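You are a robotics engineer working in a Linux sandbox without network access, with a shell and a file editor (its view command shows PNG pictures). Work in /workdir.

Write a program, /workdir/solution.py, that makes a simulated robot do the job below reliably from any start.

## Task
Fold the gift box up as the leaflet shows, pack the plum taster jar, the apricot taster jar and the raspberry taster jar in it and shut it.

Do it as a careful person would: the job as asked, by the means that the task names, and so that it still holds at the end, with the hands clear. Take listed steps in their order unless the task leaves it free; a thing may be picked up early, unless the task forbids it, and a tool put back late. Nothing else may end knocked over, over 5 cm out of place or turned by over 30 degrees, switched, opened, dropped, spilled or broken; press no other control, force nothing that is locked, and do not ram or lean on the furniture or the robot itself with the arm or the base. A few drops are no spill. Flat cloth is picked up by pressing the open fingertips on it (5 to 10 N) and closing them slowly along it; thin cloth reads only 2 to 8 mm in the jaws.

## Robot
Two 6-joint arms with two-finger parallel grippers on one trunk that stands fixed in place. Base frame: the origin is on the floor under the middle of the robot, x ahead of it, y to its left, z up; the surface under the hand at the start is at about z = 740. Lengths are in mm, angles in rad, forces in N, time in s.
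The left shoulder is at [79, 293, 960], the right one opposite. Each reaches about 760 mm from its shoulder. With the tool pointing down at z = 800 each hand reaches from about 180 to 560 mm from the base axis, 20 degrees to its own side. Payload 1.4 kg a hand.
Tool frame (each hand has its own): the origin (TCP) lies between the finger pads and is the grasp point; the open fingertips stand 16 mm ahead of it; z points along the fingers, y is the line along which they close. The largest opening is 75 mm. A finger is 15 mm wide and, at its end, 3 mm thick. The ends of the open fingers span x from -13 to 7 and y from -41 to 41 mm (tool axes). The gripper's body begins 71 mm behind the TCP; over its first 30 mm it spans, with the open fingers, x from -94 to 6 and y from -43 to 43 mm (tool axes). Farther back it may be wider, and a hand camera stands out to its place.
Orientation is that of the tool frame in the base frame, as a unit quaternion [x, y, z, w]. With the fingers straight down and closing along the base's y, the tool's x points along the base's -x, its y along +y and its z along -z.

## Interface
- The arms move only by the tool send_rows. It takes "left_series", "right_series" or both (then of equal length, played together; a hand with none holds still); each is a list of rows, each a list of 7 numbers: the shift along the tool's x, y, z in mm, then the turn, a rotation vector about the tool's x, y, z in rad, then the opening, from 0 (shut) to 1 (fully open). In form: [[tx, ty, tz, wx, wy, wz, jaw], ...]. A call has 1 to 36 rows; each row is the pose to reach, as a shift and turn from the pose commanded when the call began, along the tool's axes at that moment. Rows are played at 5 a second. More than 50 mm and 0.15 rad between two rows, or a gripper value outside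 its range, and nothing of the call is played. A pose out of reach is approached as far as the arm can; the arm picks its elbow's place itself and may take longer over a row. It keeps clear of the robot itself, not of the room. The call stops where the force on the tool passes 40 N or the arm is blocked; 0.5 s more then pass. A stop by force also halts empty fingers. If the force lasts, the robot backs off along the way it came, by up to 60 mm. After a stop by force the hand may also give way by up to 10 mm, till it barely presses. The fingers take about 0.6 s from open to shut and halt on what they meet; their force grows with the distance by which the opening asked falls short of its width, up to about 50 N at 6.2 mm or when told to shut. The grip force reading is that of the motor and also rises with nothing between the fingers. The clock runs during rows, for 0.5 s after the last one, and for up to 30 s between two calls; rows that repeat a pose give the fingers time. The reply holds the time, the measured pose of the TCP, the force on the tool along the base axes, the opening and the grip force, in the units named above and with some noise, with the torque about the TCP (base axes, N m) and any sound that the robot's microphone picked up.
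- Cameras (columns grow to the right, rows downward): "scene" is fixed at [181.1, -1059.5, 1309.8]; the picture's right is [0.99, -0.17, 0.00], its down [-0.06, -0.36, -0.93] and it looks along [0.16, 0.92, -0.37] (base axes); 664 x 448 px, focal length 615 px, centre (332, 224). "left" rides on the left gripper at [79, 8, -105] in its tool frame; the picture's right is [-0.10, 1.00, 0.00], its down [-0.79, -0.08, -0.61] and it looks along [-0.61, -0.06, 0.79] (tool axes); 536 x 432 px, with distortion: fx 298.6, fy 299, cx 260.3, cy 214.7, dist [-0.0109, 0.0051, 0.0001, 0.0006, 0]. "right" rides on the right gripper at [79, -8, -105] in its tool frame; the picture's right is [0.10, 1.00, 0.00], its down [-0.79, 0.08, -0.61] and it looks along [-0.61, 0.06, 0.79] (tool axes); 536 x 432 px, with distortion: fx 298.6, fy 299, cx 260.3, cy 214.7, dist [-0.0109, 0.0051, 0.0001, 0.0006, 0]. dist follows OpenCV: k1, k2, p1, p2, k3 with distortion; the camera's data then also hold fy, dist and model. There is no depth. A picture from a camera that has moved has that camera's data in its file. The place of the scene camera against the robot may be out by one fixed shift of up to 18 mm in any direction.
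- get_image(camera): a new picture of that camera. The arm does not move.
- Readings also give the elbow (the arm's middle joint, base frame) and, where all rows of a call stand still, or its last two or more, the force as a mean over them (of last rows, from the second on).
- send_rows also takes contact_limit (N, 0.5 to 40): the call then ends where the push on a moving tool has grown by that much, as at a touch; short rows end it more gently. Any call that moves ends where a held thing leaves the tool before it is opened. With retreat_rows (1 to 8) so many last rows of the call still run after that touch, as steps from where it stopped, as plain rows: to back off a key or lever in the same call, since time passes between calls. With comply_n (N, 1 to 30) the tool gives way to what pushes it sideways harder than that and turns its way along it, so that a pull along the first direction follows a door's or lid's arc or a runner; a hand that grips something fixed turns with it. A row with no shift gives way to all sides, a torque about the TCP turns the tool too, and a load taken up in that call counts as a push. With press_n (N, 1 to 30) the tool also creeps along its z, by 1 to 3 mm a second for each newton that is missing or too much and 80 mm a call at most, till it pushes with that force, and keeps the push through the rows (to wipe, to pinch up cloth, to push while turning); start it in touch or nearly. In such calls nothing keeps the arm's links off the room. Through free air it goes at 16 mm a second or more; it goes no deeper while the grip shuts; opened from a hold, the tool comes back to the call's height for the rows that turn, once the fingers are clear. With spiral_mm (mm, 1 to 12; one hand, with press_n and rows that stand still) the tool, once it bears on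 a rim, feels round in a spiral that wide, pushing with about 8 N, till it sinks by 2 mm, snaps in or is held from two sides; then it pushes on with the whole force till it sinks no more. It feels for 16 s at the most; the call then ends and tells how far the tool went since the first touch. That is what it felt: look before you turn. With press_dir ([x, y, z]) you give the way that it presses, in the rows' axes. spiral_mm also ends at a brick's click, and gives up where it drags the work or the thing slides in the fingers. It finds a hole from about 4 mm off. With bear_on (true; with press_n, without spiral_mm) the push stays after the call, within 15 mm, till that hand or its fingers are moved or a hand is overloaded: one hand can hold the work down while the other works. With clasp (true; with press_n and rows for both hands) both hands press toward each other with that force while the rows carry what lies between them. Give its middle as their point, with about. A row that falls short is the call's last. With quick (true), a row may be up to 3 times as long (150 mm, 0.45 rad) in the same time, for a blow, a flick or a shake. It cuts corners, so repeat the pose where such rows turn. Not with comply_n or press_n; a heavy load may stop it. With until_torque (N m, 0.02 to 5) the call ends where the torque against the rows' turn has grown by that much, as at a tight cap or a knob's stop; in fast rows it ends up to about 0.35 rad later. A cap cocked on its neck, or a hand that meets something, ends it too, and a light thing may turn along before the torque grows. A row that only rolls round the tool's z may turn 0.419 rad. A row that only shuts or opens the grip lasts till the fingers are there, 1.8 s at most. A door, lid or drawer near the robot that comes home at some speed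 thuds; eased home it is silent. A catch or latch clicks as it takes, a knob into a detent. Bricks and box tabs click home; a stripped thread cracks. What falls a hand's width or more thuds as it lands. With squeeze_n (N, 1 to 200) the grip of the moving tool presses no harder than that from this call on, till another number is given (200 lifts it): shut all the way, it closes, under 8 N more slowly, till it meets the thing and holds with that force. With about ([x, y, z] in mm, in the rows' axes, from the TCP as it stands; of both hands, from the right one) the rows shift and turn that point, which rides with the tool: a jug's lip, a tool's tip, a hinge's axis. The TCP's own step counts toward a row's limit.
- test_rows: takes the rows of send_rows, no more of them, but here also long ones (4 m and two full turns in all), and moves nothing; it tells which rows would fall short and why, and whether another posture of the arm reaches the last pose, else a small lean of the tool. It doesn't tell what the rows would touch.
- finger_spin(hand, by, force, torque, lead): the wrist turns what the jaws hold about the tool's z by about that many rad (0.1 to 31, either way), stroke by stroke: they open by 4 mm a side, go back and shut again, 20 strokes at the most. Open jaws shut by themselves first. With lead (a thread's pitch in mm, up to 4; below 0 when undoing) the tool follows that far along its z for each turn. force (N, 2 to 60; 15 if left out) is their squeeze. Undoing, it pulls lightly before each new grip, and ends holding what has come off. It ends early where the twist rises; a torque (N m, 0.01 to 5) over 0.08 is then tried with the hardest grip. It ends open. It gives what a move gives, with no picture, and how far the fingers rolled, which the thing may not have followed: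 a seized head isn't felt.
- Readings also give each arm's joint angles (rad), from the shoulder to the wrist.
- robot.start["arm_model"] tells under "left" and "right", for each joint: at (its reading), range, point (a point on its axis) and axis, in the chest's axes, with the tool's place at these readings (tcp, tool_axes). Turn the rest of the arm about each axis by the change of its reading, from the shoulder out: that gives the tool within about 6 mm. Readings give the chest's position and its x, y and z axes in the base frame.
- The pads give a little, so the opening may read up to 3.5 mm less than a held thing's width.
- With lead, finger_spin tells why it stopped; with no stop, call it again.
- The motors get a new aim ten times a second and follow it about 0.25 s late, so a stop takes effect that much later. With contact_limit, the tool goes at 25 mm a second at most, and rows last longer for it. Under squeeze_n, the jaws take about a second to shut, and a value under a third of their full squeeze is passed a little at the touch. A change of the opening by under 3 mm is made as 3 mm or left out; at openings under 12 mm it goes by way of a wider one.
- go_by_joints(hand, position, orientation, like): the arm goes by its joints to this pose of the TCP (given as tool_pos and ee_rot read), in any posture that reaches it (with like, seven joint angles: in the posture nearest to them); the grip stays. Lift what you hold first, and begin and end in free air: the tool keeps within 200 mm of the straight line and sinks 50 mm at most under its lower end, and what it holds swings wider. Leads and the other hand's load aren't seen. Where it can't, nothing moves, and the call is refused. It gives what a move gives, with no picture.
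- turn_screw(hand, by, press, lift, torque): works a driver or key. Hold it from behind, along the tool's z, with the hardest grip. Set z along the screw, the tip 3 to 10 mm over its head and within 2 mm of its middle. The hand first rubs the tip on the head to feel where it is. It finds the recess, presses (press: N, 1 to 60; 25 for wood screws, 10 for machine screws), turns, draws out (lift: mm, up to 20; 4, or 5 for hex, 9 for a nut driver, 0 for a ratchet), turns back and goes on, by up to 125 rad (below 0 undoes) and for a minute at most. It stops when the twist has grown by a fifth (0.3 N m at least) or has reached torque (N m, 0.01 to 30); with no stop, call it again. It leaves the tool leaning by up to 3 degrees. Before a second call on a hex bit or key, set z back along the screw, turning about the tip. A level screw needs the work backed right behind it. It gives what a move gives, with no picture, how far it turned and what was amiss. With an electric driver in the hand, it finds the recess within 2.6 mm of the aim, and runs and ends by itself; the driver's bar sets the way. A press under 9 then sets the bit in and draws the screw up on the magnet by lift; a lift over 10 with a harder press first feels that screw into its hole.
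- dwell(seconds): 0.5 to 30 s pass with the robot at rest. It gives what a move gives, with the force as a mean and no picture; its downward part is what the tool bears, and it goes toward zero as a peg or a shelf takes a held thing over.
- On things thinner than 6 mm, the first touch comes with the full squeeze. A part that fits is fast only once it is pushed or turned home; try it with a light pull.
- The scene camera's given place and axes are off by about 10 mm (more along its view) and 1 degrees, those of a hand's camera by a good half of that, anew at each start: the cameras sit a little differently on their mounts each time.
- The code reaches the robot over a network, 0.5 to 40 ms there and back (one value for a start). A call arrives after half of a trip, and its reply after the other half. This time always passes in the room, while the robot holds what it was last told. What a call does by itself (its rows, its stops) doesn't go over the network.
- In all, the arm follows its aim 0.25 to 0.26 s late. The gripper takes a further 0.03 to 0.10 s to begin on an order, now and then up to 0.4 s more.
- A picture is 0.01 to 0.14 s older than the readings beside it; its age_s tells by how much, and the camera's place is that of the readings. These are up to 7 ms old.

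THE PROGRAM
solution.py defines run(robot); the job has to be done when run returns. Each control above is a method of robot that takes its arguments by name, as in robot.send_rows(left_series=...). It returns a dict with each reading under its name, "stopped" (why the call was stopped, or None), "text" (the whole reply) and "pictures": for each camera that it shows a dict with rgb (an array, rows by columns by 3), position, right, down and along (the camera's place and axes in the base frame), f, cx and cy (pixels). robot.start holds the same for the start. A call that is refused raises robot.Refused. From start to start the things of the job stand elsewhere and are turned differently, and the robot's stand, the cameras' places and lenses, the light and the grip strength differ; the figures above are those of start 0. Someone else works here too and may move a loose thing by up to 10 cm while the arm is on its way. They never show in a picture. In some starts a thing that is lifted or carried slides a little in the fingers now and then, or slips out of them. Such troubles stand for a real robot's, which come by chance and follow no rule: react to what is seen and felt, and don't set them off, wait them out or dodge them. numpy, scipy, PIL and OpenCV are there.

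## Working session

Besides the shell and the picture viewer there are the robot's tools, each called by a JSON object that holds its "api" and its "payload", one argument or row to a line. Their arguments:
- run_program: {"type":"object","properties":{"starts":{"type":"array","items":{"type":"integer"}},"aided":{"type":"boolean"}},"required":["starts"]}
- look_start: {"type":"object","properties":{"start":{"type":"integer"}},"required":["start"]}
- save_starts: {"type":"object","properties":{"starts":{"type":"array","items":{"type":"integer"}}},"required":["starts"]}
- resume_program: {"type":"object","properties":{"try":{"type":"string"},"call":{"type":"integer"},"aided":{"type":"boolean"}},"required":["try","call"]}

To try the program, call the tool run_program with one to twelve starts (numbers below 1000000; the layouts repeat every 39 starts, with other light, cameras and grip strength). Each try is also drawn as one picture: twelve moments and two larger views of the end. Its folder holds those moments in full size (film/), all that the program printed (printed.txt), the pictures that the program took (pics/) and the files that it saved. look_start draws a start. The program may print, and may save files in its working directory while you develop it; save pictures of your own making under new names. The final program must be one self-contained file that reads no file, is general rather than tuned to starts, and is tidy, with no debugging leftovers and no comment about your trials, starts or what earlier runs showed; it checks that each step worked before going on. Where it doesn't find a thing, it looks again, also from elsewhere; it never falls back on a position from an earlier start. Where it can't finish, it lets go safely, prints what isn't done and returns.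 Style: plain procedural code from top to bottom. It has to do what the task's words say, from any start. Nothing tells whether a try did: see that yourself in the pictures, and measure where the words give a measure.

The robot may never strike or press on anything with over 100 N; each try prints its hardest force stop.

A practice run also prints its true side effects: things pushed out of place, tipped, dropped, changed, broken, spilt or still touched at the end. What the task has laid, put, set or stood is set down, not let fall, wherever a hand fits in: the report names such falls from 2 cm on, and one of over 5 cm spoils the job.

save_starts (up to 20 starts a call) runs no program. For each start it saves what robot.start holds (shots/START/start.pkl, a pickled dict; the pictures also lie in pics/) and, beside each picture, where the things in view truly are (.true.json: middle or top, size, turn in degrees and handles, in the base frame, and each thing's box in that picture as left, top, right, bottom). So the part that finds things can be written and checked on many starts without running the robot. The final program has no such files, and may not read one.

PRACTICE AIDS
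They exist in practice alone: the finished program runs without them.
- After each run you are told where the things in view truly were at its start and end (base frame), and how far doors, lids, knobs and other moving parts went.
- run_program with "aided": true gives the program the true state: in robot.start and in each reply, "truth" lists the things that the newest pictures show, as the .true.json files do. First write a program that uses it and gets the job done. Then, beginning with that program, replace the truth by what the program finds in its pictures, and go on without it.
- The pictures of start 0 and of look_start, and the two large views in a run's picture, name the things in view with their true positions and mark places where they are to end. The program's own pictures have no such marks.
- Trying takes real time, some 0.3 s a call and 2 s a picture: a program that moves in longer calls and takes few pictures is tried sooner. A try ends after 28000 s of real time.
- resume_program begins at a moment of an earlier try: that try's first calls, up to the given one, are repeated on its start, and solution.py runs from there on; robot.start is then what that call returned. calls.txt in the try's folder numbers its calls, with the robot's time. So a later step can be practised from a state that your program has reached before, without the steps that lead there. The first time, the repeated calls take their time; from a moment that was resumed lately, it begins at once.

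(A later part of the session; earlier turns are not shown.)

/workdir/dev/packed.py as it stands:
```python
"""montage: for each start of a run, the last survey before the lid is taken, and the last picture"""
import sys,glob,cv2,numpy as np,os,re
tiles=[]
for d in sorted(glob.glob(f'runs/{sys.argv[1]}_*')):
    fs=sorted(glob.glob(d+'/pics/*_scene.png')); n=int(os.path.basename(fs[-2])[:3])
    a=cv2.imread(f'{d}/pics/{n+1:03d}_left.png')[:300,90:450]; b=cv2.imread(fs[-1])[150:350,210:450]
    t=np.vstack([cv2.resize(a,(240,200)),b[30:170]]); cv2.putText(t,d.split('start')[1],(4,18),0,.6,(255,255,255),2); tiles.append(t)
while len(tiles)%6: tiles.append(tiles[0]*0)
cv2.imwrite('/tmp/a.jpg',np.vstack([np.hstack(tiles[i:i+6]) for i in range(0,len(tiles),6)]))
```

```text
truly, at the start (base frame, mm): gift box middle [371.0, 77.0, 741.0], turned -63.0 degrees; plum taster jar middle [261.0, 333.0, 758.0], turned 16.0 degrees; gift box inside top [374.0, 78.0, 743.0], turned -63.0 degrees; apricot taster jar middle [544.0, 278.0, 758.0], turned -3.0 degrees; raspberry taster jar middle [526.0, -225.0, 758.0], turned 69.0 degrees; gift box front wall middle [298.0, 40.0, 741.0], turned to 0.0 degrees (shut 90.0, open 0.0); gift box right front ear middle [352.0, -65.0, 741.0], turned to -0.0 degrees (shut 90.0, open 0.0); gift box right outer wall middle [427.0, -36.0, 741.0], turned to -0.0 degrees (shut 90.0, open 0.0); gift box left front ear middle [246.0, 147.0, 741.0], turned to -0.0 degrees (shut 90.0, open 0.0); gift box right wall top middle [441.0, -64.0, 741.0], turned to 0.0 degrees (shut 90.0, open 0.0); gift box left outer wall middle [314.0, 189.0, 741.0], turned to -0.0 degrees (shut 90.0, open 0.0); gift box left wall top middle [301.0, 217.0, 741.0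], turned to 0.0 degrees (shut 90.0, open 0.0); gift box left inner wall middle [287.0, 244.0, 741.0], turned to 0.0 degrees (shut 90.0, open 0.0); gift box right inner wall middle [455.0, -91.0, 741.0], turned to 0.0 degrees (shut 90.0, open 0.0); gift box left back ear middle [389.0, 219.0, 741.0], turned to 0.0 degrees (shut 90.0, open 0.0); gift box back wall middle [444.0, 113.0, 741.0], turned to -0.0 degrees (shut 90.0, open 0.0)
truly, at the end (base frame, mm): gift box right wall top middle [415.0, -109.0, 796.0], turned to 93.9 degrees (shut 90.0, open 0.0); gift box right outer wall middle [415.0, -112.0, 769.0], turned to 89.5 degrees (shut 90.0, open 0.0); gift box right inner wall middle [415.0, -105.0, 769.0], turned to 85.4 degrees (shut 90.0, open 0.0); gift box right lid wing middle [415.0, -101.0, 774.0], turned to 89.9 degrees (shut 90.0, open 0.0); gift box left wall top middle [422.0, 82.0, 796.0], turned to 94.1 degrees (shut 90.0, open 0.0); gift box left outer wall middle [422.0, 85.0, 769.0], turned to 89.5 degrees (shut 90.0, open 0.0); gift box left inner wall middle [422.0, 78.0, 769.0], turned to 85.1 degrees (shut 90.0, open 0.0); gift box left lid wing middle [422.0, 73.0, 774.0], turned to 90.1 degrees (shut 90.0, open 0.0); gift box front wall middle [364.0, -12.0, 769.0], turned to 89.1 degrees (shut 90.0, open 0.0); gift box tuck flap middle [367.0, -12.0, 768.0], turned to 88.4 degrees (shut 90.0, open 0.0); gift box lid middle [419.0, -14.0, 794.0], turned to 91.2 degrees (shut 90.0, open 0.0); gift box back wall middle [472.0, -16.0, 769.0], turned to 91.3 degrees (shut 90.0, open 0.0)
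truly, parts that move: gift box front wall turns from 90 (shut) to 0 (open) degrees: 0 at the start, 0 to 152.7 on the way, 89.1 at the end; gift box right front ear turns from 90 (shut) to 0 (open) degrees: -0 at the start, -40.9 to 170.1 on the way, 89.5 at the end; gift box right outer wall turns from 90 (shut) to 0 (open) degrees: -0 at the start, -0.2 to 90.7 on the way, 89.5 at the end; gift box left front ear turns from 90 (shut) to 0 (open) degrees: -0 at the start, -40.9 to 169.5 on the way, 89.5 at the end; gift box right wall top turns from 90 (shut) to 0 (open) degrees: 0 at the start, 0 to 94.9 on the way, 93.9 at the end; gift box left outer wall turns from 90 (shut) to 0 (open) degrees: -0 at the start, -0.2 to 90.4 on the way, 89.5 at the end; gift box left wall top turns from 90 (shut) to 0 (open) degrees: 0 at the start, 0 to 99.2 on the way, 94.1 at the end; gift box left inner wall turns from 90 (shut) to 0 (open) degrees: 0 at the start, -0.1 to 110.5 on the way, 85.1 at the end
The box is folded, packed and shut.

start 134: the program ran to its end; ended at 910 s after 438 calls; force stops 0; side effects: none; picture: runs/092_start134/film.png
truly, at the start (base frame, mm): gift box middle [345.0, -7.0, 741.0], turned -55.0 degrees; plum taster jar middle [534.0, 294.0, 758.0], turned 43.0 degrees; gift box inside top [348.0, -4.0, 743.0], turned -55.0 degrees; apricot taster jar middle [459.0, 232.0, 758.0], turned -54.0 degrees; raspberry taster jar middle [475.0, -264.0, 758.0], turned -67.0 degrees; gift box front wall middle [278.0, -53.0, 741.0], turned to 0.0 degrees (shut 90.0, open 0.0); gift box right front ear middle [347.0, -150.0, 741.0], turned to -0.0 degrees (shut 90.0, open 0.0); gift box left front ear middle [211.0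, 45.0, 741.0], turned to -0.0 degrees (shut 90.0, open 0.0); gift box right outer wall middle [417.0, -110.0, 741.0], turned to -0.0 degrees (shut 90.0, open 0.0); gift box left outer wall middle [273.0, 97.0, 741.0], turned to -0.0 degrees (shut 90.0, open 0.0); gift box right wall top middle [435.0, -135.0, 741.0], turned to 0.0 degrees (shut 90.0, open 0.0); gift box back wall middle [412.0, 40.0, 741.0], turned to -0.0 degrees (shut 90.0, open 0.0); gift box left wall top middle [255.0, 122.0, 741.0], turned to 0.0 degrees (shut 90.0, open 0.0); gift box right inner wall middle [452.0, -160.0, 741.0], turned to 0.0 degrees (shut 90.0, open 0.0); gift box left inner wall middle [238.0, 147.0, 741.0], turned to 0.0 degrees (shut 90.0, open 0.0); gift box right back ear middle [479.0, -58.0, 741.0], turned to 0.0 degrees (shut 90.0, open 0.0)
truly, at the end (base frame, mm): gift box right wall top middle [401.0, -105.0, 796.0], turned to 94.1 degrees (shut 90.0, open 0.0); gift box right outer wall middle [401.0, -108.0, 769.0], turned to 89.5 degrees (shut 90.0, open 0.0); gift box right inner wall middle [401.0, -101.0, 769.0], turned to 85.2 degrees (shut 90.0, open 0.0); gift box right lid wing middle [402.0, -97.0, 774.0], turned to 89.7 degrees (shut 90.0, open 0.0); gift box left wall top middle [401.0, 85.0, 796.0], turned to 93.5 degrees (shut 90.0, open 0.0); gift box left outer wall middle [401.0, 89.0, 769.0], turned to 89.5 degrees (shut 90.0, open 0.0); gift box left lid wing middle [402.0, 77.0, 774.0], turned to 89.5 degrees (shut 90.0, open 0.0); gift box front wall middle [347.0, -10.0, 769.0], turned to 89.1 degrees (shut 90.0, open 0.0); gift box tuck flap middle [350.0, -10.0, 768.0], turned to 88.4 degrees (shut 90.0, open 0.0); gift box lid middle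 [402.0, -10.0, 794.0], turned to 91.1 degrees (shut 90.0, open 0.0); gift box back wall middle [455.0, -10.0, 769.0], turned to 91.4 degrees (shut 90.0, open 0.0)
truly, parts that move: gift box front wall turns from 90 (shut) to 0 (open) degrees: 0 at the start, -0.1 to 158.5 on the way, 89.1 at the end; gift box right front ear turns from 90 (shut) to 0 (open) degrees: -0 at the start, -60.7 to 169.4 on the way, 89.5 at the end; gift box left front ear turns from 90 (shut) to 0 (open) degrees: -0 at the start, -60.7 to 172 on the way, 89.5 at the end; gift box right outer wall turns from 90 (shut) to 0 (open) degrees: -0 at the start, -0.2 to 90.9 on the way, 89.5 at the end; gift box left outer wall turns from 90 (shut) to 0 (open) degrees: -0 at the start, -0.2 to 90.4 on the way, 89.5 at the end; gift box right wall top turns from 90 (shut) to 0 (open) degrees: 0 at the start, 0 to 95 on the way, 94.1 at the end; gift box back wall turns from 90 (shut) to 0 (open) degrees: -0 at the start, -0.1 to 149.7 on the way, 91.4 at the end; gift box left wall top turns from 90 (shut) to 0 (open) degrees: 0 at the start, -0.6 to 98.9 on the way, 93.5 at the end
The box is folded, packed and shut.

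start 135: the program ran to its end; ended at 819 s after 394 calls; force stops 0; side effects: none; picture: runs/092_start135/film.png
truly, at the start (base frame, mm): gift box middle [456.0, -60.0, 741.0], turned -25.0 degrees; plum taster jar middle [458.0, 190.0, 758.0], turned 94.0 degrees; gift box inside top [457.0, -57.0, 743.0], turned -25.0 degrees; apricot taster jar middle [532.0, 312.0, 758.0], turned 81.0 degrees; raspberry taster jar middle [411.0, -425.0, 758.0], turned 176.0 degrees; gift box front wall middle [421.0, -134.0, 741.0], turned to 0.0 degrees (shut 90.0, open 0.0); gift box left back ear middle [383.0, 63.0, 741.0], turned to 0.0 degrees (shut 90.0, open 0.0); gift box left front ear middle [314.0, -82.0, 741.0], turned to -0.0 degrees (shut 90.0, open 0.0); gift box left inner wall middle [286.0, 20.0, 741.0], turned to -0.0 degrees (shut 90.0, open 0.0); gift box left lid wing middle [428.0, 132.0, 741.0], turned to 0.0 degrees (shut 90.0, open 0.0); gift box left wall top middle [314.0, 7.0, 741.0], turned to -0.0 degrees (shut 90.0, open 0.0); gift box left outer wall middle [342.0, -6.0, 741.0], turned to -0.0 degrees (shut 90.0, open 0.0); gift box right front ear middle [528.0, -183.0, 741.0], turned to -0.0 degrees (shut 90.0, open 0.0); gift box back wall middle [491.0, 14.0, 741.0], turned to -0.0 degrees (shut 90.0, open 0.0); gift box lid middle [525.0, 86.0, 741.0], turned to -0.0 degrees (shut 90.0, open 0.0); gift box right outer wall middle [569.0, -114.0, 741.0], turned to -0.0 degrees (shut 90.0, open 0.0)
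truly, at the end (base frame, mm): gift box middle [420.0, -12.0, 741.0], turned -90.0 degrees; gift box right wall top middle [420.0, -107.0, 796.0], turned to 94.3 degrees (shut 90.0, open 0.0); gift box right outer wall middle [420.0, -110.0, 769.0], turned to 89.5 degrees (shut 90.0, open 0.0); gift box right inner wall middle [420.0, -103.0, 769.0], turned to 85.0 degrees (shut 90.0, open 0.0); gift box right lid wing middle [420.0, -99.0, 774.0], turned to 89.8 degrees (shut 90.0, open 0.0); gift box left wall top middle [420.0, 84.0, 796.0], turned to 93.5 degrees (shut 90.0, open 0.0); gift box left outer wall middle [420.0, 87.0, 769.0], turned to 89.5 degrees (shut 90.0, open 0.0); gift box left lid wing middle [420.0, 75.0, 774.0], turned to 89.9 degrees (shut 90.0, open 0.0); gift box front wall middle [365.0, -11.0, 769.0], turned to 89.2 degrees (shut 90.0, open 0.0); gift box tuck flap middle [368.0, -11.0, 768.0], turned to 88.2 degrees (shut 90.0, open 0.0); gift box lid middle [420.0, -12.0, 794.0], turned to 91.3 degrees (shut 90.0, open 0.0); gift box back wall middle [473.0, -12.0, 769.0], turned to 91.2 degrees (shut 90.0, open 0.0)
truly, parts that move: gift box front wall turns from 90 (shut) to 0 (open) degrees: 0 at the start, 0 to 151.3 on the way, 89.2 at the end; gift box left back ear turns from 90 (shut) to 0 (open) degrees: 0 at the start, -28.9 to 164.5 on the way, 89.5 at the end; gift box left front ear turns from 90 (shut) to 0 (open) degrees: -0 at the start, -36.2 to 167 on the way, 89.5 at the end; gift box left inner wall turns from 90 (shut) to 0 (open) degrees: -0 at the start, -0.1 to 104.5 on the way, 85.7 at the end; gift box left lid wing turns from 90 (shut) to 0 (open) degrees: 0 at the start, -0.4 to 171.9 on the way, 89.9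 at the end; gift box left wall top turns from 90 (shut) to 0 (open) degrees: -0 at the start, -0.1 to 99.2 on the way, 93.5 at the end; gift box left outer wall turns from 90 (shut) to 0 (open) degrees: -0 at the start, -0.2 to 90.4 on the way, 89.5 at the end; gift box right front ear turns from 90 (shut) to 0 (open) degrees: -0 at the start, -36.2 to 171.5 on the way, 89.5 at the end
The box is folded, packed and shut.
```

```bash
cd /workdir; cmp solution.py bak/final090.py && echo same; python3 dev/packed.py 092; ls -la /tmp/a.jpg; wc -l solution.py
```

```text
same
-rw-r--r-- 1 agent agent 266944 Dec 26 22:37 /tmp/a.jpg
1668 solution.py
```

View /tmp/a.jpg

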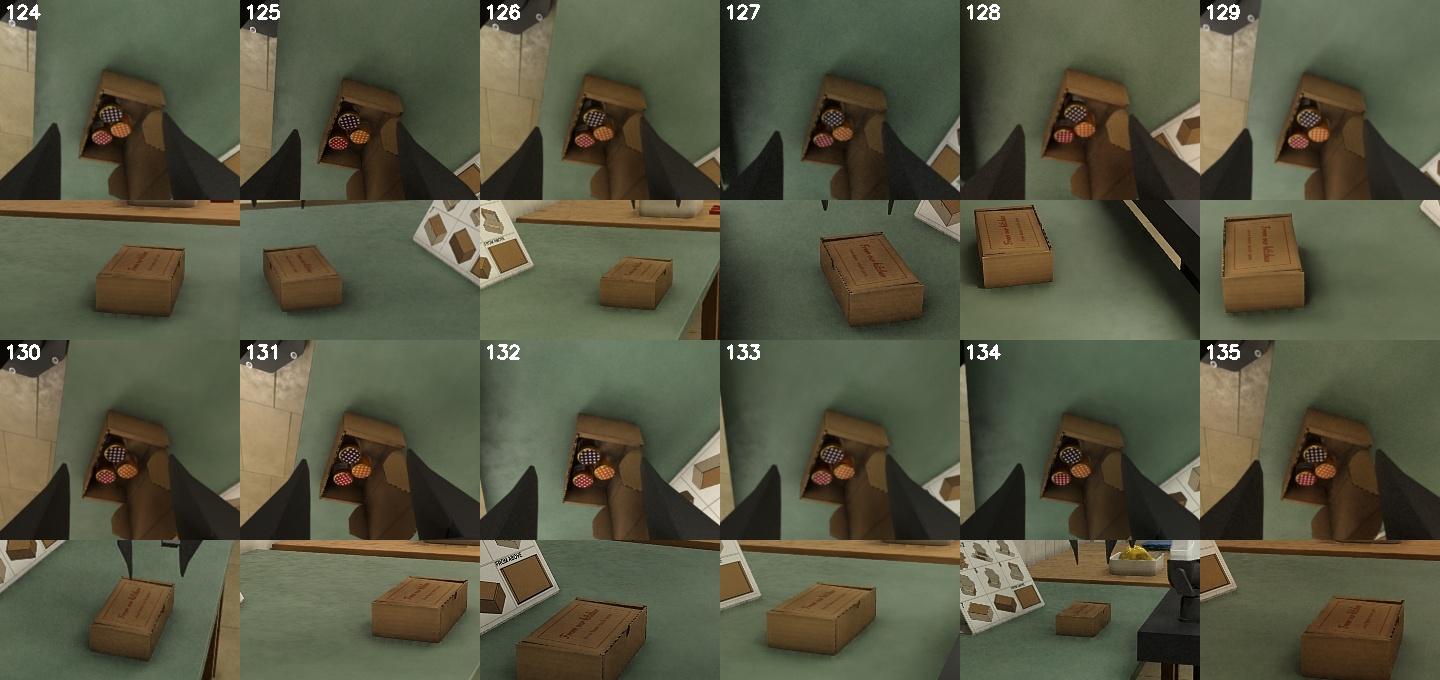

